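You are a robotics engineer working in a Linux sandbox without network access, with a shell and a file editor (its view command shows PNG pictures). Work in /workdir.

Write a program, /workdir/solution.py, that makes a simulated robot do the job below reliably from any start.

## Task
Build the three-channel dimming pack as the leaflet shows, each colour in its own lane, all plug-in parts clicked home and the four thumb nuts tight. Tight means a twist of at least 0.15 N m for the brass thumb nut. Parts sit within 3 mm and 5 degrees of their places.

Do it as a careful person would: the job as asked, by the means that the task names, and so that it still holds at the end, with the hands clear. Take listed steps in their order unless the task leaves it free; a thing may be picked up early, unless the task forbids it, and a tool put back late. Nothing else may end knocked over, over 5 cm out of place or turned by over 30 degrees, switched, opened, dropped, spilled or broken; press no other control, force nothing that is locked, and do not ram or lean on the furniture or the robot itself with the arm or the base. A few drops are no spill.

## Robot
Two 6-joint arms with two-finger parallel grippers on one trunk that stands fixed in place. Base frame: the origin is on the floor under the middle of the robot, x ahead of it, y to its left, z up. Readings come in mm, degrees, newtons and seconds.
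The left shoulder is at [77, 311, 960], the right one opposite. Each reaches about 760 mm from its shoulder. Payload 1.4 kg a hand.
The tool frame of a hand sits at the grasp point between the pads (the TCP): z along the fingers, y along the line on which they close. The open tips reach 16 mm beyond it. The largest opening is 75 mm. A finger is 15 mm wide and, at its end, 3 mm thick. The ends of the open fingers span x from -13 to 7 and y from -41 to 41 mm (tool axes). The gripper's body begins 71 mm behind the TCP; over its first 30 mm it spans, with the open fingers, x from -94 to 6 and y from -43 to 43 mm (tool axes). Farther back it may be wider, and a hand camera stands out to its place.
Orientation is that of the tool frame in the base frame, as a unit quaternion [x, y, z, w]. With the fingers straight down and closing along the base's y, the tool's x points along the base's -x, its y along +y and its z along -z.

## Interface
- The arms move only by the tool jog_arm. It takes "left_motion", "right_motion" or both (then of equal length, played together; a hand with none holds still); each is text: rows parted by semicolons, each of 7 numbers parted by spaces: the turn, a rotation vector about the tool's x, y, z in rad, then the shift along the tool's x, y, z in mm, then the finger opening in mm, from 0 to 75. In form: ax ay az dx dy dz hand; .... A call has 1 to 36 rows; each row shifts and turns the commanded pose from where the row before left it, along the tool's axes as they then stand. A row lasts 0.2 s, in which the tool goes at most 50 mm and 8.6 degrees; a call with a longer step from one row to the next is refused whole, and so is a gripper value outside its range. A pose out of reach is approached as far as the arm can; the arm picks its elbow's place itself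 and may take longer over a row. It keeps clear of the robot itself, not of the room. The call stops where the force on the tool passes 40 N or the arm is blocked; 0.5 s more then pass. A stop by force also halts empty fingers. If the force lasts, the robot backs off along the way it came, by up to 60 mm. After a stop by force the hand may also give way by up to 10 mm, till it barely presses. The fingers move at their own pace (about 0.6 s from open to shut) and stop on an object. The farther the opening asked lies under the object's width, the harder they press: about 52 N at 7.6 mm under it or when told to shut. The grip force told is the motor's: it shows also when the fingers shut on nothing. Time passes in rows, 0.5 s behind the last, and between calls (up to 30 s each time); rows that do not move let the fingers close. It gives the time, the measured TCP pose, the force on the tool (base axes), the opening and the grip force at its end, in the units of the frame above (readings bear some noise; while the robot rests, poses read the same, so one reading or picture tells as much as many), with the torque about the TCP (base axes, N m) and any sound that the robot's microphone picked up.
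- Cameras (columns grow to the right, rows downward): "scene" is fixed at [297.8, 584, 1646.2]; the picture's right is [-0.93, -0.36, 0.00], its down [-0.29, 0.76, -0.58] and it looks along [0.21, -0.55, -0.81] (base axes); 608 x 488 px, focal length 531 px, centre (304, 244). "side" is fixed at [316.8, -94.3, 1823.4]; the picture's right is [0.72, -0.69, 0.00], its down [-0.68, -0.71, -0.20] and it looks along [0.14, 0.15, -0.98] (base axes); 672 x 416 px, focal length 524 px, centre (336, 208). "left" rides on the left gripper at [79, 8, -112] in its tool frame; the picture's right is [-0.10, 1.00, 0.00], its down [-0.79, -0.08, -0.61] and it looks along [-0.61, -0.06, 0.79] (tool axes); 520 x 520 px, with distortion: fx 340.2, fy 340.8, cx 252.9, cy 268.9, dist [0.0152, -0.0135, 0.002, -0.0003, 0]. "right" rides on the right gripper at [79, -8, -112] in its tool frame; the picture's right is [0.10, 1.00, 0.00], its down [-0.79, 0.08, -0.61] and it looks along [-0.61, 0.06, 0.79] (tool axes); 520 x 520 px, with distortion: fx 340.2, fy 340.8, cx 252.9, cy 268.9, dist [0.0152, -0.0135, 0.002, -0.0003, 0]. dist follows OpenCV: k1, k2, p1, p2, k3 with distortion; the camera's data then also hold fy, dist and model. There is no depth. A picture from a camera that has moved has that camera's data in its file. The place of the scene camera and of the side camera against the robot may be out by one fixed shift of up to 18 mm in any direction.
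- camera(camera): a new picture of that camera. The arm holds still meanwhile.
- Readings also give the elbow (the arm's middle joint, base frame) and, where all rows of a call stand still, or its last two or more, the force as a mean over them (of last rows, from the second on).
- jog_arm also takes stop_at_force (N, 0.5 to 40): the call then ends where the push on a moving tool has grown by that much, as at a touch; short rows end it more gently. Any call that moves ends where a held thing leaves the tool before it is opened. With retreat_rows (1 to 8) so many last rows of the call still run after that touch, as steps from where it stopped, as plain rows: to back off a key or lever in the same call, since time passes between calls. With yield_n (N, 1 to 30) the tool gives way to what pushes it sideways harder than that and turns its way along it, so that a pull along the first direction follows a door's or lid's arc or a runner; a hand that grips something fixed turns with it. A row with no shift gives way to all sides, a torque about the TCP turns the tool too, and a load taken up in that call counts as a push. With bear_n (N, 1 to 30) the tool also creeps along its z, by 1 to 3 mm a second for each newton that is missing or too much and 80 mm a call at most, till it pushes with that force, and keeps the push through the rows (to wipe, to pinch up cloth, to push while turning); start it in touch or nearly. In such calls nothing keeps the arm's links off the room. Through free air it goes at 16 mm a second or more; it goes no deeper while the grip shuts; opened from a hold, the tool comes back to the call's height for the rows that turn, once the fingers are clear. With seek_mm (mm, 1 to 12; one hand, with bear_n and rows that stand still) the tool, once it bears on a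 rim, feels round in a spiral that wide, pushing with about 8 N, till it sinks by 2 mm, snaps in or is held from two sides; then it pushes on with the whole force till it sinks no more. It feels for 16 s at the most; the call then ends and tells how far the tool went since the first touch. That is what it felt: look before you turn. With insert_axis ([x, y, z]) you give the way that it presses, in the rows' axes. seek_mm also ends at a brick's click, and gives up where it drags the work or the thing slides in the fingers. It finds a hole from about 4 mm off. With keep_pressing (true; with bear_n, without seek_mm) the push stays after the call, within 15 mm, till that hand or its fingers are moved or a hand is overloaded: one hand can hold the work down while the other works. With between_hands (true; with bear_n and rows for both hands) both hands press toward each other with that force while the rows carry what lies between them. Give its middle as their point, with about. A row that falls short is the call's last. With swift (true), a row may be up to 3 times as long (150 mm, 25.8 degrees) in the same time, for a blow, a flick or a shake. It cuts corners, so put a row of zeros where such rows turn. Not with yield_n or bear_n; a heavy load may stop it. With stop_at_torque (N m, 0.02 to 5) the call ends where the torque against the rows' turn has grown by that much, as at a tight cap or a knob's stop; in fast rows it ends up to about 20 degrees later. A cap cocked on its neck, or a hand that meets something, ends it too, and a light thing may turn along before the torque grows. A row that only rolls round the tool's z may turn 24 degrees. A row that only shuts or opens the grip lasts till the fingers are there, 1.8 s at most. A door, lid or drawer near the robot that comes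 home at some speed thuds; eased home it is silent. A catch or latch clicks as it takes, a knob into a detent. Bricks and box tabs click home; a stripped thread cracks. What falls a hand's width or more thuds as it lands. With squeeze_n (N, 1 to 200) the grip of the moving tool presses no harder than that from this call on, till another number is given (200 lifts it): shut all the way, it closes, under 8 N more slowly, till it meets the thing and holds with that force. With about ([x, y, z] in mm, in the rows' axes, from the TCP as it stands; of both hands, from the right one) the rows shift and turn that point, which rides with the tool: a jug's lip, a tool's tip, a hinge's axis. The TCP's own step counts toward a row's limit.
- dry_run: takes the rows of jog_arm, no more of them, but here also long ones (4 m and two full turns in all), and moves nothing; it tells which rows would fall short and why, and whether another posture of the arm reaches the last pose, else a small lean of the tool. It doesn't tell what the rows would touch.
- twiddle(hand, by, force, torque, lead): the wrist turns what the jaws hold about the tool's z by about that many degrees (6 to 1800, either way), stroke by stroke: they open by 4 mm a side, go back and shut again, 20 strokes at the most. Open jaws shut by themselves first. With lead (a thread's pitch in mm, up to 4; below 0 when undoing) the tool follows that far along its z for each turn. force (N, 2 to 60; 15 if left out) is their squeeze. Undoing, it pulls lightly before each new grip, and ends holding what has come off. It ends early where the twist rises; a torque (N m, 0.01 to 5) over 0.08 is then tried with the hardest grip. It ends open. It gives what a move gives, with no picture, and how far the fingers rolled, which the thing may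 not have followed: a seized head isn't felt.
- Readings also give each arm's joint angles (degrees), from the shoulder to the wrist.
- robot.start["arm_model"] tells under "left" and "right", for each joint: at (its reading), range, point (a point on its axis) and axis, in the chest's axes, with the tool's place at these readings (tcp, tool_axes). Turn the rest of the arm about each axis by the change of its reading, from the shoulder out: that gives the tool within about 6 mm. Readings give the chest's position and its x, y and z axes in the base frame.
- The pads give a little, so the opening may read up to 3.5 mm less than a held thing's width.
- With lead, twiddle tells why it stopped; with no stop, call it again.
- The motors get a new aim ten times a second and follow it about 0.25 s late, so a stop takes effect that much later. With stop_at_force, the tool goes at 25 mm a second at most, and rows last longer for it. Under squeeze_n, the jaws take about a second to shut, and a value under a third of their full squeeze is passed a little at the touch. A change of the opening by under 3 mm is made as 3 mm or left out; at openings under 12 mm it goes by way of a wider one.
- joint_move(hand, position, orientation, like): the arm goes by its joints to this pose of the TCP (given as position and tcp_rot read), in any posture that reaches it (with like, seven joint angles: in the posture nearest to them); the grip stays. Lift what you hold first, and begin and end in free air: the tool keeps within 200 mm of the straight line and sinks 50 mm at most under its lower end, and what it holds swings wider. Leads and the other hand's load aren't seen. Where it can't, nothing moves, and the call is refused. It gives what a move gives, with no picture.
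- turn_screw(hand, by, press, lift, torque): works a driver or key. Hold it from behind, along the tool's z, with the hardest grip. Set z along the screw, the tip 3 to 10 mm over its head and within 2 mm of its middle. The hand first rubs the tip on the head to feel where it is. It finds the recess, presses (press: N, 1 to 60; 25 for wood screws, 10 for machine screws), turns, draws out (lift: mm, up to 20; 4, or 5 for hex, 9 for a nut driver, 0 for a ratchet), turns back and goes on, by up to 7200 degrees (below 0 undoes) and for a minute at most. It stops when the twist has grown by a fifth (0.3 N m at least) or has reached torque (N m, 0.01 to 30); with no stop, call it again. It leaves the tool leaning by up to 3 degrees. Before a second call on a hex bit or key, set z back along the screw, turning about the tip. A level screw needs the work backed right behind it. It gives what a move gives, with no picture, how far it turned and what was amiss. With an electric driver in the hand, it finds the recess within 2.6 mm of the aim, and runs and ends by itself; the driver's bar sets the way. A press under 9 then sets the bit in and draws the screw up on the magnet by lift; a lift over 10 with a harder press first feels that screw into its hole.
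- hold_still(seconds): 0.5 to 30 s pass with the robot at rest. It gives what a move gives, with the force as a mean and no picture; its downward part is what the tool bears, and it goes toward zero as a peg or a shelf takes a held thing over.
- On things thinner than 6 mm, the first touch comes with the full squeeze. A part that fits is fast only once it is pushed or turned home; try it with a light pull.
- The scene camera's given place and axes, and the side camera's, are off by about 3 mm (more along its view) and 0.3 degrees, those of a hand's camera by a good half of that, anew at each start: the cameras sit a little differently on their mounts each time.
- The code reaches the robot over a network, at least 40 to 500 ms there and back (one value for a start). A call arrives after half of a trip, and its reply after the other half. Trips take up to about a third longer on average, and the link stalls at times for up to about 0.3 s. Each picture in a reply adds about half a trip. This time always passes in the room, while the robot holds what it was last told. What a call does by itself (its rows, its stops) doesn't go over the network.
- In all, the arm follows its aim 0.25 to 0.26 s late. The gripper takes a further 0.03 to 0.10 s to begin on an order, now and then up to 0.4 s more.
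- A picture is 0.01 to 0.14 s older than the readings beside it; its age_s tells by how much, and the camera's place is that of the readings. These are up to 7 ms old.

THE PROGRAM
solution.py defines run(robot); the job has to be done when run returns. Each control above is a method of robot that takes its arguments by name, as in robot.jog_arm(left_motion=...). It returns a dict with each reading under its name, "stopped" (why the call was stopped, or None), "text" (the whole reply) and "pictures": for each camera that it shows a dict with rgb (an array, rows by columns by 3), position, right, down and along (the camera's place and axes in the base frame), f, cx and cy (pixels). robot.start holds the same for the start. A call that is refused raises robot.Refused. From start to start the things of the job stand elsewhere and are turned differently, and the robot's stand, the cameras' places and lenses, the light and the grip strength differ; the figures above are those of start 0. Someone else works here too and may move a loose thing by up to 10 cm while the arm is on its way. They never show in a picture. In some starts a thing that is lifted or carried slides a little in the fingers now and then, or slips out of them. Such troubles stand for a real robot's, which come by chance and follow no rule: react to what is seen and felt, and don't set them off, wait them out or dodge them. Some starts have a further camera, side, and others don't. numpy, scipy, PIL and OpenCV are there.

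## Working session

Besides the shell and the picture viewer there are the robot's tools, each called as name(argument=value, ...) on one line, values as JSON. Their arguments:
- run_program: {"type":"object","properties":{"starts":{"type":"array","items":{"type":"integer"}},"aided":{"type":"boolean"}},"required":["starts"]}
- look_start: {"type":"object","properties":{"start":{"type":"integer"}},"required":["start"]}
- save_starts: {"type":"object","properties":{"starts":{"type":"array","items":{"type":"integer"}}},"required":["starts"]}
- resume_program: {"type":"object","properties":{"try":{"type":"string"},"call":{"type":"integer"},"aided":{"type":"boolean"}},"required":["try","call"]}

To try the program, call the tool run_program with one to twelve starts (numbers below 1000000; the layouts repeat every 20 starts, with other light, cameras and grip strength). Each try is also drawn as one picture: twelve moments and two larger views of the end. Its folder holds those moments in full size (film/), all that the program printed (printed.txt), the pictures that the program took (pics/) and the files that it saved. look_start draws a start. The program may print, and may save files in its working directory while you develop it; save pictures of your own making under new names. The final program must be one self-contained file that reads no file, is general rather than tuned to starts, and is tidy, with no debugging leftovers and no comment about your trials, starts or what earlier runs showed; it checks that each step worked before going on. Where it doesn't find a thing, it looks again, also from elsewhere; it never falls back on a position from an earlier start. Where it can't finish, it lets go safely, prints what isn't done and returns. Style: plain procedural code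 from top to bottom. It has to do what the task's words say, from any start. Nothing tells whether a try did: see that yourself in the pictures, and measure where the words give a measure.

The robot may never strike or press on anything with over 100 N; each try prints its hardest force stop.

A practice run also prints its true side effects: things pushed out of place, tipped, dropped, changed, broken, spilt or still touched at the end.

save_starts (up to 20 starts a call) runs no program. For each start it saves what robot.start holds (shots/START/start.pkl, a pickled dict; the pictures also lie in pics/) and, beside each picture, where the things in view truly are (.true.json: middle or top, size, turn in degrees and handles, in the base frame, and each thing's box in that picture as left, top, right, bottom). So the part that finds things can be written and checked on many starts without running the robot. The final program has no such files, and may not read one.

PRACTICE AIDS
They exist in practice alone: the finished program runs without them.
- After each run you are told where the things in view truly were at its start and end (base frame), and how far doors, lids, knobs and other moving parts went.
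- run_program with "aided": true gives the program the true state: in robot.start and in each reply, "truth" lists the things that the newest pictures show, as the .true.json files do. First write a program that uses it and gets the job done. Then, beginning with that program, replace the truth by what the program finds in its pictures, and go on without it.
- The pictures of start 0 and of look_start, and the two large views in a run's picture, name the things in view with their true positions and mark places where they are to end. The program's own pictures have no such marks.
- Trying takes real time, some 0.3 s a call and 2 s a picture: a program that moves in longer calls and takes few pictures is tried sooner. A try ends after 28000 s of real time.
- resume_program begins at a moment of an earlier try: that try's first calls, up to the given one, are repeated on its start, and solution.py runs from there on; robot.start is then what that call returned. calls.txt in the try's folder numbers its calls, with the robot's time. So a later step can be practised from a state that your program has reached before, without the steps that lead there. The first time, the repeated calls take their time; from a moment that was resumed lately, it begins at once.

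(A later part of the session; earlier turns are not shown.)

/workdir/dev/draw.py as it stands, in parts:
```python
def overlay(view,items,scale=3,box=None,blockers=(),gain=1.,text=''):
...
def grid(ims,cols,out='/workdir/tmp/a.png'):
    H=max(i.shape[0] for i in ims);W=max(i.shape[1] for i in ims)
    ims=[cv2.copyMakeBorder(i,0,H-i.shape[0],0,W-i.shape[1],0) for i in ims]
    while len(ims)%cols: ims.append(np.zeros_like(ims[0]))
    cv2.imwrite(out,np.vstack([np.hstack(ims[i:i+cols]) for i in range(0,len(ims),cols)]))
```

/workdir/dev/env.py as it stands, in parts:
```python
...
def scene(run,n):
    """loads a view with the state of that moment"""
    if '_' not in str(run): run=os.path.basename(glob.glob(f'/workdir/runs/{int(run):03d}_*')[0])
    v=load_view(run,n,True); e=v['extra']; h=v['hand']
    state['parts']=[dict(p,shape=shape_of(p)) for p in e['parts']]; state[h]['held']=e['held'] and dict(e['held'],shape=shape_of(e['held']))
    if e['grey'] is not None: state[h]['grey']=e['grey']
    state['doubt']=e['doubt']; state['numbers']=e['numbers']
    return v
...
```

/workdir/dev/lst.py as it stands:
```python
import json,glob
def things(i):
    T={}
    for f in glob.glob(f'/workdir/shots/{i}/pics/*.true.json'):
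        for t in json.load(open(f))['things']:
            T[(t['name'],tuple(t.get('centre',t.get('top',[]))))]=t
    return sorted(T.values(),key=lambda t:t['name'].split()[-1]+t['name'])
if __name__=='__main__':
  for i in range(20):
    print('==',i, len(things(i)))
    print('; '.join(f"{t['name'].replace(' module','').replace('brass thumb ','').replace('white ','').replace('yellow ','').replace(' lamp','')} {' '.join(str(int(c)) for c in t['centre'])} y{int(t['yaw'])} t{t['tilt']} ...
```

```bash
cd /workdir; awk '/DONE fit_part plate/{p=1} p' runs/036_start57/log.txt | grep -v "creep\|line_up\|found\|case match\|stops so far" | cut -c1-170 | head -150
```

```text
[854 c623 v194] CK 623 DONE fit_part plate black rss 261 cpu 49
[866 c630 v197]   examined yellow nut [-64.6 193.2  -1.1] tilt 1 score 0.82 lead 0.36 marks 0.95 sunk 0.38 3 views
[866 c630 v197] plan yellow nut [-64.6 193.2  -1.1] tilt 1 score 0.82 lead 0.36 marks 0.95 sunk 0.38 ('left', 24.0, '1.9', 't-1 y-27', 't-0 y-23', True)
[870 c632 v198]     refit nut [0.29 0.34] match 0.63 n 61 col 1.00 [ 2.82 -2.06 -4.66  0.54 -0.06 -0.71]
[879 c641 v198]     shut 22.7 for 24.0 58.4
[881 c643 v199]     refit nut [-0.03 -0.01 -0.14 -0.12] match 0.46 n 42 col 1.00 [-0.17 -0.13  0.21  0.37  0.75  0.01]
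[885 c646 v200]     refit nut [ 0.08  0.07 -0.04 -0.05] match 0.55 n 42 col 1.00 [-0.58 -0.2   0.1   0.18 -0.66 -0.  ]
[888 c648 v201]     refit nut [ 0.07  0.07 -0.04 -0.02] match 0.52 n 42 col 1.00 [-0.22 -0.14  0.36  0.11 -0.39 -0.01]
[890 c650 v202]     refit nut [ 0.08  0.08 -0.01 -0.02] match 0.53 n 42 col 1.00 [-0.21 -0.09  0.38  0.07 -0.25 -0.  ]
[892 c652 v203]     refit nut [ 0.07  0.09 -0.02 -0.03] match 0.54 n 42 col 1.00 [-0.23 -0.05  0.37  0.06 -0.22 -0.  ]
[898 c655 v204]     refit nut [0.12 0.12 0.02 0.01] match 0.59 n 39 col 1.00 [ 0.41  0.42  0.72  0.16 -0.58 -0.  ]
[898 c655 v204]   NUT LANDED [ 1.94  0.35  2.39  0.32 -0.66 -0.38] stroke 31
[903 c658 v205]     refit nut [0.14 0.15 0.09 0.11] match 0.60 n 39 col 1.00 [-0.23 -0.22 -0.35 -0.39  1.34  0.01]
[903 c658 v205]   NUT LANDED [ 2.76  0.6   3.43 -0.05  0.84 -0.73] stroke 31
[908 c661 v206]     refit nut [0.13 0.14 0.08 0.08] match 0.56 n 39 col 0.95 [ 0.01  0.11 -0.06 -0.36  1.16  0.01]
[908 c661 v206]   NUT LANDED [-2.37 -1.61  4.06 -0.1   0.77 -0.49] stroke 31
[914 c664 v207]     refit nut [0.2  0.2  0.09 0.1 ] match 0.62 n 39 col 0.99 [-0.03  0.01  0.02 -0.29  0.91  0.  ]
[914 c664 v207]   NUT LANDED [-1.1  -1.48  3.89 -0.5   0.9  -0.4 ] stroke 31
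[919 c667 v208]     refit nut [0.2  0.2  0.05 0.05] match 0.61 n 39 col 0.99 [-0.04  0.05  0.04 -0.16  0.48  0.  ]
[919 c667 v208]   NUT LANDED [-0.67  0.2   3.68 -0.22  0.66 -0.31] stroke 31
[927 c671 v209]     refit nut [-0.68 -0.63] match 0.20 n 62 col 0.11 [ 0.01  0.3  -1.75  0.58 -1.23  0.02]
[927 c671 v209]   nut turns 0.42 False
[927 c671 v209] TROUBLE the nut is not on its stud
[927 c671 v209] CK 671 trouble
[1002 c727 v234]   examined yellow nut [ 88.4 116.5  -1.9] tilt 0 score 0.66 lead 0.18 marks 0.93 sunk 4.42 3 views
[1002 c727 v234] plan yellow nut [ 88.4 116.5  -1.9] tilt 0 score 0.66 lead 0.18 marks 0.93 sunk 4.42 ('left', 24.0, '1.6', 't-0 y-80', 't-0 y-23', True)
[1008 c729 v235]     refit nut [0.34 0.34] match 0.69 n 61 col 1.00 [-0.03 -0.32 -2.52  0.57 -0.12 -0.22]
[1019 c740 v235]     shut 22.7 for 24.0 57.7
[1021 c742 v236]     refit nut [-0.11 -0.05 -0.14 -0.04] match 0.45 n 42 col 1.00 [-0.34 -1.   -3.54  2.84  0.52 -0.07]
[1026 c745 v237]     refit nut [ 0.08  0.08 -0.02 -0.03] match 0.56 n 42 col 1.00 [-0.87 -0.19  0.01  0.46 -1.52 -0.01]
[1028 c747 v238]     refit nut [ 0.09  0.09 -0.04 -0.08] match 0.57 n 42 col 1.00 [-0.23 -0.06  0.35  0.19 -0.61  0.  ]
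[1030 c749 v239]     refit nut [ 0.08  0.08 -0.05 -0.05] match 0.59 n 42 col 1.00 [-0.21 -0.02  0.31  0.16 -0.51 -0.  ]
[1036 c752 v240]     refit nut [ 0.03  0.03 -0.09 -0.03] match 0.50 n 42 col 1.00 [-0.13 -0.01  0.3   0.05 -0.18 -0.  ]
[1036 c752 v240]   NUT LANDED [-0.84  0.44  1.11 -0.22  0.15  0.04] stroke 31
[1044 c756 v241]     refit nut [-0.45  0.09] match 0.49 n 61 col 0.98 [ 0.12  0.23 -8.64  1.13  0.8   0.01]
[1044 c756 v241]   nut turns 0.42 [ 0.12  0.23 -2.96]
[1048 c757 v241]     end [-4.51 -4.29  3.49] [-0.01, 0.0, 0.06] 22.9
[1056 c759 v241]     end [-2.86 -2.24  2.12] [0.01, 0.0, 0.04] 22.9
[1064 c761 v241]     end [-2.4  -1.63  2.4 ] [-0.02, 0.0, 0.09] 22.7
[1068 c763 v242]     refit nut [0.18 0.16] match 0.56 n 48 col 0.97 [ 1.11  0.64 -8.67  0.16  1.09  0.09]
[1068 c763 v242]   nut turns 1.67 [ 1.11  0.64 -4.23]
[1072 c764 v242]     end [-1.89 -1.34  1.87] [-0.04, 0.08, 0.08] 22.7
[1080 c766 v242]     end [-2.31 -1.61  2.41] [-0.11, -0.08, 0.09] 22.9
[1088 c768 v242]     end [-2.29 -1.73  1.74] [-0.03, -0.1, 0.06] 22.7
[1092 c770 v243]     refit nut [0.22 0.26] match 0.63 n 61 col 0.97 [ 0.78  0.45 -6.18  0.12  1.3   0.1 ]
[1092 c770 v243]   nut turns 2.92 [ 0.78  0.45 -3.  ]
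[1096 c771 v243]     end [-2.68 -2.04  1.69] [-0.01, -0.03, 0.08] 22.9
[1104 c773 v243]     end [-2.77 -1.31  1.74] [-0.1, -0.15, 0.05] 22.9
[1112 c775 v243]     end [-2.86 -1.32  2.01] [-0.04, -0.1, 0.05] 22.9
[1116 c777 v244]     refit nut [0.18 0.17] match 0.58 n 58 col 0.95 [ 0.89  0.22 -5.07  0.01  1.24  0.12]
[1116 c777 v244]   nut turns 4.17 [ 0.89  0.22 -3.14]
[1120 c778 v244]     end [-2.18 -1.11  3.13] [0.01, -0.01, 0.05] 22.9
[1128 c780 v244]     end [-2.42 -1.26  2.42] [-0.08, -0.04, 0.05] 22.9
[1136 c782 v244]     end [-2.29 -1.14  2.41] [-0.04, 0.06, 0.07] 23.0
[1140 c784 v245]     refit nut [0.25 0.17] match 0.61 n 57 col 0.97 [ 0.7  -0.11 -4.04 -0.13  1.03  0.14]
[1140 c784 v245]   nut turns 5.42 [ 0.7  -0.11 -3.35]
[1144 c785 v245]     end [-2.32 -1.5   2.37] [0.02, -0.02, 0.09] 22.9
[1150 c788 v245]     twist [-0.04, -0.08, 0.04] J6 25.3
[1152 c789 v245]     end [-0.83 -1.03  2.48] [0.05, -0.05, 0.07] 23.2
[1156 c792 v245]     twist [-0.06, -0.15, 0.08] J6 25.6
[1158 c793 v245]     end [-1.03 -0.72  2.15] [0.08, 0.01, 0.01] 23.2
[1160 c795 v246]     refit nut [0.18 0.2 ] match 0.55 n 48 col 0.98 [ 0.27 -0.54 -3.4   0.97  0.89  0.08]
[1160 c795 v246]   nut turns 6.14 [ 0.27 -0.54 -3.4 ]
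[1162 c797 v246]     twist [-0.09, -0.1, 0.09] J6 25.6
[1164 c798 v246]     end [-0.63 -1.3   1.79] [-0.04, -0.02, 0.08] 22.9
[1169 c801 v246]     twist [-0.08, -0.15, 0.06] J6 25.7
[1171 c802 v246]     end [-0.79  0.21  1.44] [0.0, -0.18, 0.09] 22.7
[1175 c805 v246]     twist [-0.07, -0.13, 0.01] J6 25.3
[1177 c806 v246]     end [-1.28  0.39  0.88] [0.08, -0.04, 0.02] 22.7
[1179 c808 v247]     refit nut [0.16 0.13] match 0.50 n 46 col 0.94 [ 1.39 -0.03 -4.34 -0.73  0.43  0.12]
[1179 c808 v247]   nut turns 6.64 [ 1.39 -0.03 -4.34]
[1182 c810 v247]     twist [-0.01, -0.12, 0.03] J6 25.6
[1184 c811 v247]     end [ 0.4  -0.79  1.09] [0.0, -0.07, 0.04] 22.9
[1188 c814 v247]     twist [0.09, -0.1, 0.03] J6 25.5
[1190 c815 v247]     end [-1.3   0.69  0.04] [-0.07, -0.02, 0.08] 22.7
[1195 c818 v247]     twist [-0.01, -0.11, 0.04] J6 25.2
[1197 c819 v247]     end [-0.8  -0.44  0.07] [0.03, -0.09, 0.04] 22.9
[1199 c821 v248]     refit nut [0.25 0.21] match 0.63 n 55 col 0.97 [ 0.8   0.19 -3.91  0.53  0.55  0.19]
[1199 c821 v248]   nut turns 7.14 [ 0.8   0.19 -3.91]
[1201 c823 v248]     twist [0.03, -0.14, 0.08] J6 25.3
[1203 c824 v248]     end [-0.81 -0.56  1.41] [0.04, -0.09, 0.05] 22.9
[1208 c827 v248]     twist [0.01, -0.14, 0.07] J6 25.5
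[1210 c828 v248]     end [-0.37 -0.18  0.71] [-0.07, -0.05, 0.08] 22.7
[1214 c831 v248]     twist [-0.04, 0.02, 0.06] J6 25.5
[1216 c832 v248]     end [-0.78 -0.7   1.6 ] [-0.03, -0.02, 0.06] 22.7
[1218 c834 v249]     refit nut [0.2  0.19] match 0.54 n 46 col 0.98 [ 1.3   0.96 -4.67 -0.17  0.22  0.02]
[1218 c834 v249]   nut turns 7.64 [ 1.3   0.96 -4.67]
[1220 c836 v249]     twist [-0.07, -0.1, 0.08] J6 25.2
[1222 c837 v249]     end [-0.77 -0.23  1.5 ] [0.05, -0.21, 0.05] 22.7
[1227 c840 v249]     twist [-0.08, -0.17, 0.06] J6 25.3
[1229 c841 v249]     end [-0.77 -0.44  1.28] [0.05, -0.1, 0.13] 22.7
[1233 c844 v249]     twist [0.09, -0.12, 0.04] J6 25.2
[1235 c845 v249]     end [ 0.23 -0.74  1.33] [0.02, -0.02, 0.04] 22.9
[1237 c847 v250]     refit nut [0.21 0.23] match 0.60 n 53 col 0.96 [ 0.69  0.39 -3.59  0.28  0.77  0.12]
[1237 c847 v250]   nut turns 8.14 [ 0.69  0.39 -3.59]
[1240 c849 v250]     twist [0.02, -0.14, 0.04] J6 25.1
[1242 c850 v250]     end [-0.16 -0.72  0.41] [-0.01, 0.07, 0.06] 22.9
[1246 c853 v250]     twist [-0.07, -0.09, 0.08] J6 25.3
[1248 c854 v250]     end [-1.14 -0.12  1.18] [-0.01, -0.1, 0.1] 22.7
[1252 c857 v250]     twist [-0.05, -0.01, 0.0] J6 25.4
[1254 c858 v250]     end [-0.64 -1.34  0.89] [0.0, -0.03, 0.05] 22.9
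[1256 c860 v251]     refit nut [0.21 0.2 ] match 0.59 n 48 col 0.97 [ 0.77  0.81 -3.73  0.12  0.67  0.09]
[1256 c860 v251]   nut turns 8.64 [ 0.77  0.81 -3.73]
[1258 c862 v251]     twist [-0.02, -0.08, 0.05] J6 25.5
[1260 c863 v251]     end [-0.84 -0.75  1.28] [0.04, -0.17, 0.08] 22.7
[1265 c866 v251]     twist [-0.01, -0.09, 0.06] J6 25.1
[1267 c867 v251]     end [-1.43 -2.05  1.44] [0.11, -0.19, 0.08] 22.7
[1271 c870 v251]     twist [0.08, -0.15, 0.03] J6 25.5
[1273 c871 v251]     end [-0.84 -0.7   0.4 ] [0.06, -0.14, 0.08] 22.7
[1275 c873 v252]     refit nut [0.18 0.19] match 0.59 n 61 col 0.97 [ 0.05  0.51 -2.68  0.1   1.13  0.08]
[1275 c873 v252]   nut turns 9.14 [ 0.05  0.51 -2.68]
[1278 c875 v252]     twist [0.02, -0.16, 0.08] J6 25.4
[1280 c876 v252]     end [-0.94 -0.39  1.03] [-0.02, -0.06, 0.07] 22.7
[1284 c879 v252]     twist [0.04, -0.13, 0.04] J6 25.2
[1286 c880 v252]     end [-0.01 -0.95  0.59] [0.06, 0.02, 0.08] 22.9
[1290 c883 v252]     twist [0.03, 0.08, 0.02] J6 25.7
[1292 c884 v252]     end [-0.5  -0.66  1.18] [0.0, 0.03, -0.04] 22.9
[1294 c886 v253]     refit nut [0.25 0.24] match 0.61 n 46 col 0.96 [ 1.08  0.88 -4.09 -0.4   0.56  0.06]
[1294 c886 v253]   nut turns 9.64 [ 1.08  0.88 -4.09]
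[1297 c888 v253]     twist [0.04, -0.16, 0.03] J6 25.3
[1299 c889 v253]     end [-0.11 -1.38  1.31] [0.05, -0.08, 0.08] 22.9
[1303 c892 v253]     twist [-0.07, -0.16, 0.04] J6 25.3
[1306 c893 v253]     end [-0.25 -3.06  0.5 ] [0.13, 0.05, 0.09] 22.9
[1310 c896 v253]     twist [0.0, -0.04, 0.03] J6 25.7
[1312 c897 v253]     end [-1.14 -3.08  0.81] [0.07, 0.05, 0.05] 22.9
[1314 c899 v254]     refit nut [0.22 0.17] match 0.60 n 52 col 0.97 [ 0.77  0.66 -3.86 -0.13  0.9   0.06]
[1314 c899 v254]   nut turns 10.14 [ 0.77  0.66 -3.86]
[1316 c901 v254]     twist [-0.07, -0.1, 0.07] J6 25.3
[1318 c902 v254]     end [-0.25 -2.24  0.95] [0.13, 0.01, 0.08] 22.9
[1322 c905 v254]     twist [0.06, 0.0, 0.01] J6 25.4
[1324 c906 v254]     end [-1.02 -0.33  1.55] [-0.01, -0.12, 0.05] 22.7
[1329 c909 v254]     twist [0.06, -0.09, 0.06] J6 25.5
[1331 c910 v254]     end [-0.32 -1.55  0.78] [0.06, -0.15, 0.05] 22.9
[1333 c912 v255]     refit nut [0.2 0.2] match 0.61 n 60 col 0.98 [-0.15  0.22 -2.8   0.35  1.11  0.04]
[1333 c912 v255]   nut turns 10.64 [-0.15  0.22 -2.8 ]
[1335 c914 v255]     twist [-0.03, -0.11, 0.07] J6 25.3
[1338 c915 v255]     end [-0.42 -2.69  0.91] [0.08, -0.07, 0.08] 22.9
[1342 c918 v255]     twist [0.0, -0.1, 0.06] J6 25.0
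[1344 c919 v255]     end [-0.26 -0.79  1.09] [0.02, -0.11, 0.07] 22.9
[1348 c922 v255]     twist [0.06, -0.18, 0.07] J6 25.7
[1350 c923 v255]     end [-0.16 -1.72  0.59] [0.05, -0.06, 0.01] 22.9
[1352 c925 v256]     refit nut [0.2  0.21] match 0.63 n 61 col 0.98 [-0.27  0.8  -2.92  0.79  1.33  0.05]
[1352 c925 v256]   nut turns 11.14 [-0.27  0.8  -2.92]
[1354 c927 v256]     twist [-0.04, -0.01, 0.07] J6 25.1
[1356 c928 v256]     end [ 0.13 -0.87  0.83] [0.02, -0.01, 0.08] 22.9
[1361 c931 v256]     twist [0.0, -0.05, 0.05] J6 25.1
[1363 c932 v256]     end [-0.51 -0.63  1.33] [-0.02, -0.04, 0.0] 22.7
[1367 c935 v256]     twist [-0.02, -0.01, 0.01] J6 25.1
[1369 c936 v256]     end [-0.12 -0.9   1.5 ] [0.04, -0.09, 0.09] 22.9
[1371 c938 v257]     refit nut [0.2  0.22] match 0.59 n 61 col 0.97 [ 0.04  0.68 -3.45 -0.41  0.93  0.09]
```

```bash
cd /workdir/dev; cat show.py; python3 show.py 036_start57 195,196,197,198,199,208,209,234,241,257,300,380 1 c "130,40,390,300" 4
```

```text
"""show.py run n[,n..] [scale] [o=overlay l=labels] [x0,y0,x1,y1] [cols]"""
from env import *
run=sys.argv[1]; ns=eval('['+sys.argv[2]+']'); sc=float(sys.argv[3]) if len(sys.argv)>3 else 1.5; mode=sys.argv[4] if len(sys.argv)>4 else ''
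box=eval(sys.argv[5]) if len(sys.argv)>5 else (60,40,460,340)
ims=[]
for n in ns:
    v=scene(run,n); held=state[v['hand']]['held']
    items=[(p['shape'],p['pose']) for p in state['parts']]+([(held['shape'],v['tool']@held['grip'])] if held else [])+([(CASE,state['case'])] if 'c' in mode else [])
    ims.append(overlay(v,items if 'o' in mode else [],sc,box,text=f'{n}',gain=1.6 if 'g' in mode else 1))
    if 'l' in mode: ims.append(cv2.resize(PAL[colour_labels(v)][box[1]:box[3],box[0]:box[2]],None,fx=sc,fy=sc,interpolation=0))
if os.path.exists('/workdir/tmp/a.png'): os.remove('/workdir/tmp/a.png')
grid(ims,int(sys.argv[6]) if len(sys.argv)>6 else min(len(ims),max(1,int(1500/((box[2]-box[0])*sc)))))
```

View /workdir/tmp/a.png

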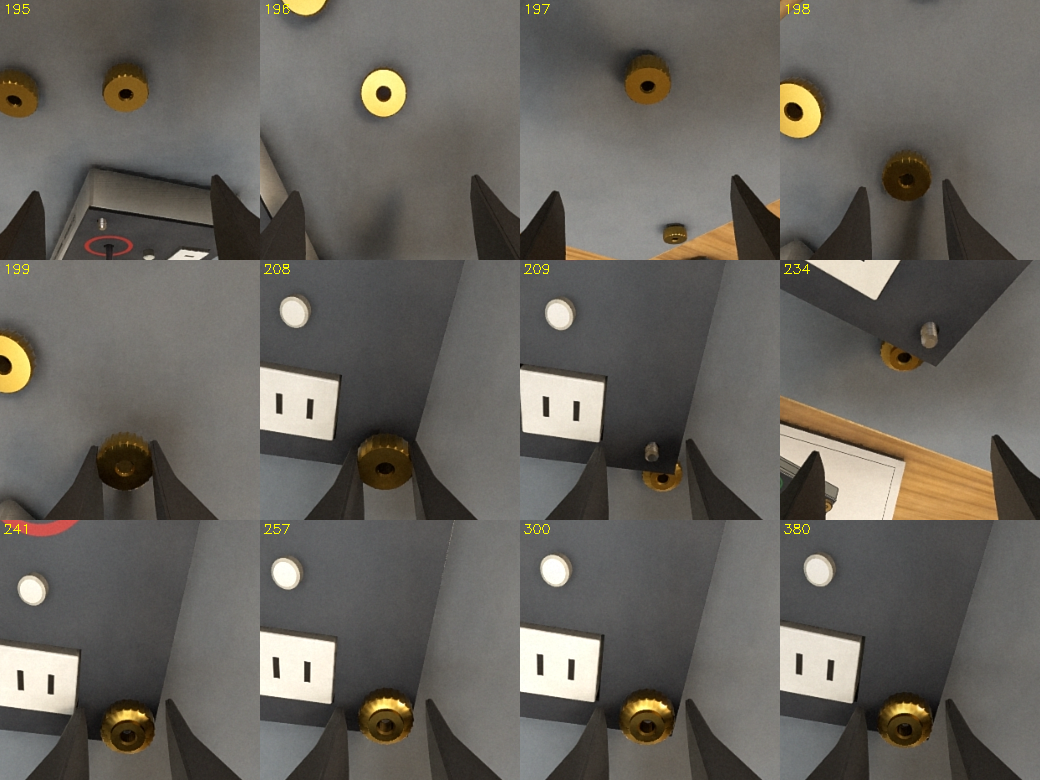

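```bash
cd /workdir; for s in 49 52 53; do echo "=== $s"; awk '/DONE fit_part plate/{p=1} p' runs/036_start$s/log.txt | grep -v "creep\|line_up\|found\|case match\|stops so far\|twist\|  end \|refit\|CK.*trouble" | awk '/nut turns/{n++; if(n>7) next} !/nut turns/{n=0} 1' | sed 's/ score.*views//; s/plan yellow nut/plan/; s/  */ /g' | cut -c1-150 | head -75; done
```

```text
=== 49
[1660 c1166 v370] CK 1166 DONE fit_part plate black rss 291 cpu 93
[1672 c1173 v373] examined yellow nut [-85.1 188.9 -1.4] tilt 0
[1672 c1173 v373] plan [-85.1 188.9 -1.4] tilt 0 score 0.73 lead 0.40 marks 0.95 sunk 0.76 ('left', 24.0, '1.3', 't12 y22', 't12 y-37', True)
[1682 c1182 v374] shut 22.7 for 24.0 56.1
[1702 c1198 v381] NUT LANDED [ 1.06 0.41 5.58 -0.17 0.04 -0.44] stroke 31
[1710 c1202 v382] nut turns 0.42 [0.86 0.79 5.04]
[1734 c1209 v383] nut turns 1.67 [1.07 1.23 3.28]
[1758 c1216 v384] nut turns 2.92 [0.56 0.93 2.84]
[1782 c1223 v385] nut turns 4.17 [0.31 1.1 1.97]
[1806 c1230 v386] nut turns 5.42 [ 1.25 1.26 -0.83]
[1835 c1249 v386] CK 1249 DONE fit_part nut yellow rss 291 cpu 96
[1843 c1255 v389] examined yellow nut [-181.7 224.6 -8.5] tilt 54
[1843 c1255 v389] plan [-181.7 224.6 -8.5] tilt 54 score 0.59 lead 0.23 marks 0.94 sunk 0.18 ('left', 24.0, '2.6', 't-22 y-2', 't14 y-140', False)
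[1854 c1264 v390] shut 22.4 for 24.0 56.1
[1872 c1277 v395] examined yellow nut [-134.8 209.4 2.1] tilt 90
[1872 c1277 v395] plan [-134.8 209.4 2.1] tilt 90 score 0.46 lead 0.47 marks 0.92 sunk 0.58 ('left', 24.0, '2.3', 't-30 y40', 't54 y-0', False)
[1882 c1286 v396] shut 22.1 for 24.0 56.0
[1901 c1299 v401] examined yellow nut [-27.8 155. -1.7] tilt 0
[1901 c1299 v401] plan [-27.8 155. -1.7] tilt 0 score 0.67 lead 0.36 marks 0.95 sunk 1.51 ('right', 24.0, '1.8', 't-0 y148', 't-0 y11', True)
[1917 c1308 v402] shut 22.4 for 24.0 56.3
[1931 c1318 v406] NUT LANDED [-1.06 -0.68 3.42 -0.16 0. -0.32] stroke 31
[1939 c1322 v407] nut turns 0.42 False
[1939 c1322 v407] TROUBLE the nut is not on its stud
[2025 c1386 v436] examined yellow nut [ 43.8 -106.9 40.3] tilt 39
[2025 c1386 v436] plan [ 43.8 -106.9 40.3] tilt 39 score 0.60 lead 0.35 marks 0.95 sunk -38.74 ('right', 24.0, '1.7', 't34 y32', 't-4 y11', True)
[2037 c1397 v437] shut 22.4 for 24.0 56.5
[2051 c1407 v441] NUT LANDED [ 1.36 1.65 3.18 1.25 -1.11 -0.02] stroke 31
[2056 c1410 v442] NUT LANDED [-0.78 0.07 3.95 0.03 0.18 0.08] stroke 31
[2064 c1414 v443] nut turns 0.42 False
[2064 c1414 v443] TROUBLE the nut is not on its stud
[2150 c1478 v472] examined yellow nut [ 58.7 -97.5 38.7] tilt 36
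[2150 c1478 v472] plan [ 58.7 -97.5 38.7] tilt 36 score 0.43 lead 0.51 marks 0.70 sunk -37.25 ('right', 24.0, '0.2', 't-16 y48', 't20 y11', True)
[2160 c1487 v473] !! jog_arm stopped in row 4 (right hand): the force on the tool passed its limit at 56 N (the readings are from after the stop); the
[2161 c1487 v473] TROUBLE the right arm was stopped: stopped in row 4 (right hand): the force on the tool passed its limit at 56 N (the readings are f
[2166 c1491 v473] TROUBLE the right arm fell short of its goal
[2252 c1556 v502] examined yellow nut [ 57.2 -99.8 39.1] tilt 36
[2252 c1556 v502] plan [ 57.2 -99.8 39.1] tilt 36 score 0.36 lead 0.34 marks 0.69 sunk -37.60 ('right', 24.0, '-0.1', 't-16 y47', 't20 y11', True)
[2261 c1564 v503] !! jog_arm stopped in row 4 (right hand): the force on the tool passed its limit at 56 N (the readings are from after the stop); the
[2262 c1564 v503] TROUBLE the right arm was stopped: stopped in row 4 (right hand): the force on the tool passed its limit at 56 N (the readings are f
[2267 c1568 v503] TROUBLE the right arm fell short of its goal
[2353 c1633 v532] examined yellow nut [ 62.9 -95.2 40.2] tilt 36
[2353 c1633 v532] plan [ 62.9 -95.2 40.2] tilt 36 score 0.53 lead 0.31 marks 0.94 sunk -38.69 ('right', 24.0, '1.7', 't-12 y22', 't20 y11', True)
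[2363 c1641 v533] !! jog_arm stopped in row 3 (right hand): the force on the tool passed its limit at 65 N (the readings are from after the stop); the
[2364 c1641 v533] TROUBLE the right arm was stopped: stopped in row 3 (right hand): the force on the tool passed its limit at 65 N (the readings are f
[2364 c1641 v533] CK 1641 FAILED fit_part nut yellow rss 291 cpu 121
[2364 c1641 v533] NOT DONE 9
[2373 c1647 v533] CK 1647 DONE withdraw rss 291 cpu 121
=== 52
[1690 c1004 v322] CK 1004 DONE fit_part plate black rss 277 cpu 74
[1704 c1011 v325] examined yellow nut [-96.5 143.7 -1.2] tilt 0
[1704 c1011 v325] plan [-96.5 143.7 -1.2] tilt 0 score 0.74 lead 0.35 marks 0.95 sunk 0.51 ('left', 24.0, '1.3', 't4 y-29', 't4 y23', True)
[1716 c1019 v326] shut 22.4 for 24.0 52.7
[1742 c1035 v333] NUT LANDED [ 0.07 2.07 4.75 -1.39 0.64 -0.05] stroke 17
[1748 c1038 v334] NUT LANDED [-0.1 1.91 3.88 -0.83 0.61 0.27] stroke 17
[1755 c1041 v335] NUT LANDED [ 2.23 -1.05 4.56 -0.39 -0.14 -0.46] stroke 17
[1761 c1044 v336] NUT LANDED [-0.29 1.82 4.14 -1.28 0.47 0.42] stroke 17
[1767 c1047 v337] NUT LANDED [-0.73 -0.91 4.89 -0.74 0.15 -0.03] stroke 17
[1777 c1051 v338] nut turns 0.22 False
[1777 c1051 v338] TROUBLE the nut is not on its stud
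[1888 c1117 v367] examined yellow nut [53.2 92.4 38.4] tilt 13
[1888 c1117 v367] plan [53.2 92.4 38.4] tilt 13 score 0.50 lead 0.24 marks 0.95 sunk -38.02 ('left', 24.0, '1.1', 't7 y-71', 't20 y-37', True)
[1905 c1128 v368] shut 22.7 for 24.0 53.1
[1928 c1142 v374] NUT LANDED [-1.39 0.1 7.06 1.35 -1.54 -0.01] stroke 31
[1938 c1146 v375] nut turns 0.42 [0.17 1.33 3.66]
[1962 c1153 v376] nut turns 1.67 [-0.04 0.82 3.36]
[1988 c1160 v377] nut turns 2.92 [-0.67 0.82 2.57]
[2014 c1167 v378] nut turns 4.17 [-0.2 1.16 0.63]
[2039 c1174 v379] nut turns 5.42 [-0.13 1.06 -0.69]
[2062 c1185 v380] nut turns 6.14 [-0.63 0.77 -0.58]
[2082 c1199 v380] CK 1199 DONE fit_part nut yellow rss 277 cpu 84
[2095 c1206 v383] examined yellow nut [-132.2 53. 0.2] tilt 0
[2095 c1206 v383] plan [-132.2 53. 0.2] tilt 0 score 0.75 lead 0.36 marks 0.95 sunk -2.41 ('right', 24.0, '2.0', 't0 y93', 't-0 y11', True)
[2109 c1216 v384] shut 22.4 for 24.0 52.8
[2125 c1226 v388] NUT LANDED [-0.62 0.51 5.13 0.38 -0.15 0.29] stroke 31
[2134 c1230 v389] nut turns 0.42 [-0.82 0.41 5.01]
[2159 c1237 v390] nut turns 1.67 [-0.94 0.19 3.95]
[2185 c1244 v391] nut turns 2.92 [-0.32 0.68 1.78]
[2210 c1251 v392] nut turns 4.17 [-0.25 0.78 0.27]
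[2236 c1258 v393] nut turns 5.42 [-0.93 0.14 0.13]
[2273 c1279 v393] CK 1279 DONE fit_part nut yellow rss 277 cpu 87
[2286 c1286 v396] examined yellow nut [-180.9 171.4 -8. ] tilt 54
[2286 c1286 v396] plan [-180.9 171.4 -8. ] tilt 54 score 0.64 lead 0.29 marks 0.78 sunk -0.19 ('right', 24.0, '2.5', 't-18 y-5', 't18 y80', False)
[2306 c1297 v397] shut 22.4 for 24.0 53.2
[2337 c1316 v402] examined yellow nut [-112. 172.9 2.1] tilt 90
[2337 c1316 v402] plan [-112. 172.9 2.1] tilt 90 score 0.42 lead 0.37 marks 0.87 sunk 0.63 ('right', 24.0, '2.6', 't54 y80', 't-30 y-40', False)
[2352 c1324 v403] shut 22.1 for 24.0 52.2
[2386 c1343 v408] examined yellow nut [-110.5 232.6 -1.5] tilt 1
[2386 c1343 v408] plan [-110.5 232.6 -1.5] tilt 1 score 0.81 lead 0.42 marks 0.95 sunk 1.10 ('left', 24.0, '1.8', 't-1 y-32', 't-0 y-49', True)
[2401 c1354 v409] shut 22.7 for 24.0 53.1
[2420 c1366 v414] NUT LANDED [ 0.06 0.55 4.34 0.48 1.12 -0.56] stroke 31
[2429 c1370 v415] nut turns 0.42 [-0.09 1.06 3.58]
[2454 c1377 v416] nut turns 1.67 [-0.56 0.99 3.18]
[2480 c1384 v417] nut turns 2.92 [-0.5 0.97 2.1 ]
[2505 c1391 v418] nut turns 4.17 [-0.5 0.95 0.81]
[2531 c1398 v419] nut turns 5.42 [-0.12 1.05 -1.16]
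[2555 c1409 v420] nut turns 6.14 [-0.23 1.07 -1.36]
[2570 c1420 v420] CK 1420 DONE fit_part nut yellow rss 277 cpu 93
[2580 c1426 v423] examined yellow nut [-161.9 280.9 -1.3] tilt 6
[2580 c1426 v423] plan [-161.9 280.9 -1.3] tilt 6 score 0.75 lead 0.28 marks 0.95 sunk 2.55 ('right', 24.0, '1.2', 't12 y70', 't12 y-2', True)
[2602 c1439 v424] shut 0.0 for 24.0 38.5
[2602 c1439 v424] TROUBLE the fingers missed the nut
[2691 c1494 v449] examined yellow nut [-163.1 278.8 -1.4] tilt 5
[2691 c1494 v449] plan [-163.1 278.8 -1.4] tilt 5 score 0.76 lead 0.27 marks 0.95 sunk 1.48 ('right', 24.0, '1.5', 't1 y-40', 't-4 y-1', True)
[2714 c1508 v450] shut 22.4 for 24.0 52.3
[2730 c1518 v454] NUT LANDED [-0.21 -0.47 2.48 -0.54 0.86 -0.4 ] stroke 31
[2739 c1522 v455] nut turns 0.42 False
[2739 c1522 v455] TROUBLE the nut is not on its stud
[2848 c1586 v484] examined yellow nut [-91.2 -97.3 -2. ] tilt 0
[2848 c1586 v484] plan [-91.2 -97.3 -2. ] tilt 0 score 0.75 lead 0.05 marks 0.96 sunk 3.34 ('right', 24.0, '1.9', 't-4 y133', 't-4 y-1', True)
[2865 c1598 v485] shut 22.4 for 24.0 53.0
[2881 c1608 v489] NUT LANDED [-0.57 0.26 -3.19 0.64 -0.03 -0.13] stroke 31
[2890 c1612 v490] nut turns 0.42 [-1.11 0.34 -2.81]
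[2915 c1619 v491] nut turns 1.67 [-0.9 0.12 -1.95]
[2941 c1626 v492] nut turns 2.92 [-0.48 -0.25 -1.95]
[2967 c1633 v493] nut turns 4.17 [-0.53 0.19 -2.2 ]
[2992 c1640 v494] nut turns 5.42 [-0.74 -0.19 -2.19]
[3015 c1651 v495] nut turns 6.14 [-0.42 0.79 -2.99]
[3037 c1664 v496] nut turns 6.64 [-0.38 0.59 -2.89]
[3422 c1888 v513] TROUBLE the nut did not get tight
[3438 c1897 v515] nut turns 15.31 [-0.93 -0.48 -2.39]
[3460 c1910 v516] nut turns 15.81 [-0.44 -0.08 -2.61]
[3482 c1923 v517] nut turns 16.31 [-0.7 -0.54 -2.22]
[3504 c1936 v518] nut turns 16.81 [-0.55 -0.63 -1.87]
=== 53
[1081 c675 v217] CK 675 DONE fit_part plate black rss 270 cpu 53
[1089 c681 v220] examined yellow nut [-122. 128.2 0.7] tilt 2
[1089 c681 v220] plan [-122. 128.2 0.7] tilt 2 score 0.72 lead 0.32 marks 0.95 sunk -1.43 ('right', 24.0, '1.5', 't18 y107', 't16 y36', True)
[1097 c687 v221] shut 22.6 for 24.0 54.1
[1115 c699 v226] NUT LANDED [ 1.6 0.06 4.88 -0.41 -0.33 -0.05] stroke 31
[1125 c703 v227] nut turns 0.42 False
[1125 c703 v227] TROUBLE the nut is not on its stud
[1220 c767 v256] examined yellow nut [ 46.2 105.2 40.4] tilt 36
[1220 c767 v256] plan [ 46.2 105.2 40.4] tilt 36 score 0.48 lead 0.27 marks 0.95 sunk -38.86 ('right', 24.0, '1.1', 't-19 y147', 't16 y36', True)
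[1231 c774 v257] shut 22.4 for 24.0 54.2
[1246 c784 v261] NUT LANDED [ 0.55 -1.74 4.54 -0.05 -0.07 -0.56] stroke 31
[1252 c787 v262] NUT LANDED [ 0.94 -1.19 4.37 -0.14 -0.28 -0.52] stroke 31
[1261 c791 v263] nut turns 0.42 [0.27 0.27 5.07]
[1286 c798 v264] nut turns 1.67 [0.2 0.13 3.95]
[1312 c805 v265] nut turns 2.92 [0.13 0.22 2.7 ]
[1337 c812 v266] nut turns 4.17 [0.19 0.42 1.24]
[1363 c819 v267] nut turns 5.42 [ 0.07 0.27 -0.21]
[1386 c830 v268] nut turns 6.14 [ 0.48 1.07 -1.35]
[1400 c841 v268] CK 841 DONE fit_part nut yellow rss 270 cpu 62
[1409 c847 v271] examined yellow nut [-175.1 -3.6 -0.7] tilt 0
[1409 c847 v271] plan [-175.1 -3.6 -0.7] tilt 0 score 0.81 lead 0.37 marks 0.95 sunk -0.50 ('right', 24.0, '0.8', 't-0 y-53', 't-0 y60', True)
[1422 c854 v272] shut 22.6 for 24.0 53.9
[1438 c864 v276] NUT LANDED [ 0.99 -0.71 2.22 0.09 -0.23 -0.14] stroke 31
[1447 c868 v277] nut turns 0.42 [-0.76 0.4 4.23]
[1472 c875 v278] nut turns 1.67 [-0.25 0.7 2.26]
[1497 c882 v279] nut turns 2.92 [-0.44 0.61 1.41]
[1522 c889 v280] nut turns 4.17 [-0.38 0.67 -0.09]
[1547 c896 v281] nut turns 5.42 [-0.35 0.59 -1.25]
[1569 c907 v282] nut turns 6.14 [-0.76 0.39 -1.21]
[1583 c918 v282] CK 918 DONE fit_part nut yellow rss 270 cpu 64
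[1597 c925 v285] examined yellow nut [-185.6 205.7 -1.5] tilt 0
[1597 c925 v285] plan [-185.6 205.7 -1.5] tilt 0 score 0.87 lead 0.30 marks 0.95 sunk 0.98 ('right', 24.0, '1.3', 't-4 y31', 't-4 y0', True)
[1620 c941 v286] shut 22.6 for 24.0 53.9
[1642 c957 v293] NUT LANDED [-0.2 0.24 -0.11 0.04 -0.11 0.16] stroke 31
[1651 c961 v294] nut turns 0.42 False
[1651 c961 v294] TROUBLE the nut is not on its stud
[1735 c1016 v319] examined yellow nut [-52.5 144.7 -1.9] tilt 1
[1735 c1016 v319] plan [-52.5 144.7 -1.9] tilt 1 score 0.71 lead 0.11 marks 0.95 sunk 3.29 ('right', 24.0, '1.6', 't-3 y138', 't-4 y0', True)
[1754 c1027 v320] shut 22.6 for 24.0 53.5
[1772 c1039 v325] NUT LANDED [-0.49 0.25 -0.76 -0.23 0.26 0.12] stroke 31
[1781 c1043 v326] nut turns 0.42 [-1.41 -1.63 2.05]
[1806 c1050 v327] nut turns 1.67 [-0.07 -0.78 0.43]
[1831 c1057 v328] nut turns 2.92 False
[1831 c1057 v328] TROUBLE the nut is not on its stud
[1937 c1129 v361] examined yellow nut [-52.3 103.4 36.2] tilt 0
[1937 c1129 v361] plan [-52.3 103.4 36.2] tilt 0 score 0.49 lead 0.05 marks 0.98 sunk -37.12 ('right', 24.0, '1.8', 't-4 y155', 't-4 y0', True)
[1946 c1135 v362] shut 22.9 for 24.0 54.1
[1964 c1147 v367] NUT LANDED [-1.59 -0.9 2.81 -7.24 2.58 -0.26] stroke 31
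[1970 c1150 v368] NUT LANDED [-0.39 0.64 -1.47 -1.07 0.32 -0.05] stroke 31
[1979 c1154 v369] nut turns 0.42 [-1.23 -0.4 -0.78]
[2004 c1161 v370] nut turns 1.67 [-1.22 -2.09 3.68]
[2030 c1168 v371] nut turns 2.92 [-0.05 -1.09 1.12]
[2054 c1175 v372] nut turns 4.17 [ 0.14 0.67 -2.34]
[2079 c1182 v373] nut turns 5.42 [ 0.11 1.03 -2.93]
[2101 c1193 v374] nut turns 6.14 [ 0.21 0.68 -2.73]
[2123 c1206 v375] nut turns 6.64 [ 0.06 2.59 -5.41]
[2228 c1271 v380] TROUBLE the nut is not on its stud
[2336 c1343 v413] examined yellow nut [-53.3 103.8 36.1] tilt 180
[2336 c1343 v413] plan [-53.3 103.8 36.1] tilt 180 score 0.39 lead 0.03 marks 0.98 sunk -41.02 ('left', 24.0, '1.9', 't-40 y62', 't50 y-120', False)
[2353 c1351 v414] shut 22.9 for 24.0 54.1
[2373 c1364 v419] examined yellow nut [-67. 178.8 2.3] tilt 90
[2373 c1364 v419] plan [-67. 178.8 2.3] tilt 90 score 0.47 lead 0.52 marks 0.71 sunk 0.08 ('right', 24.0, '2.4', 't54 y59', 't-30 y120', False)
[2390 c1374 v420] shut 22.1 for 24.0 53.8
[2420 c1392 v425] examined yellow nut [-65.4 162.8 -1.2] tilt 1
[2420 c1392 v425] plan [-65.4 162.8 -1.2] tilt 1 score 0.78 lead 0.33 marks 0.95 sunk 0.47 ('left', 24.0, '2.3', 't-4 y-16', 't-4 y-72', True)
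[2431 c1400 v426] shut 22.9 for 24.0 54.5
[2454 c1416 v433] NUT LANDED [ 1.65 0.13 0.81 0.32 1.69 -0.18] stroke 31
[2463 c1420 v434] nut turns 0.42 [0.36 1.24 3.9 ]
[2489 c1427 v435] nut turns 1.67 [0.06 1.35 3.24]
[2514 c1434 v436] nut turns 2.92 [-0.03 1.14 2.13]
[2540 c1441 v437] nut turns 4.17 [0.48 1.36 0.22]
[2565 c1448 v438] nut turns 5.42 [ 0.13 1.1 -0.62]
[2595 c1465 v438] CK 1465 DONE fit_part nut yellow rss 272 cpu 94
[2605 c1471 v441] examined yellow nut [-199.5 256.2 -2.9] tilt 2
[2605 c1471 v441] plan [-199.5 256.2 -2.9] tilt 2 score 0.82 lead 0.30 marks 0.95 sunk -8.79 ('right', 24.0, '0.8', 't-2 y-9', 't-4 y0', True)
```

```bash
cd /workdir/dev; python3 - <<'EOF'
from env import *
ims=[]
for run,n,box in [('036_start49',393,(200,75,310,185)),('036_start49',394,(200,75,310,185)),('036_start49',395,(200,75,310,185)),('036_start52',400,(200,75,310,185)),('036_start52',401,(200,75,310,185)),('036_start52',402,(200,75,310,185)),
  ('036_start52',482,(200,75,310,185)),('036_start52',483,(200,75,310,185)),('036_start52',484,(200,75,310,185)),('036_start53',317,(200,75,310,185)),('036_start53',318,(200,75,310,185)),('036_start53',319,(200,75,310,185))]:
    v=scene(run,n); ims.append(overlay(v,[],3.2,box,text=f'{run[-2:]} {n}',gain=1.5))
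grid(ims,4)
EOF
```

```text
(no output)
```

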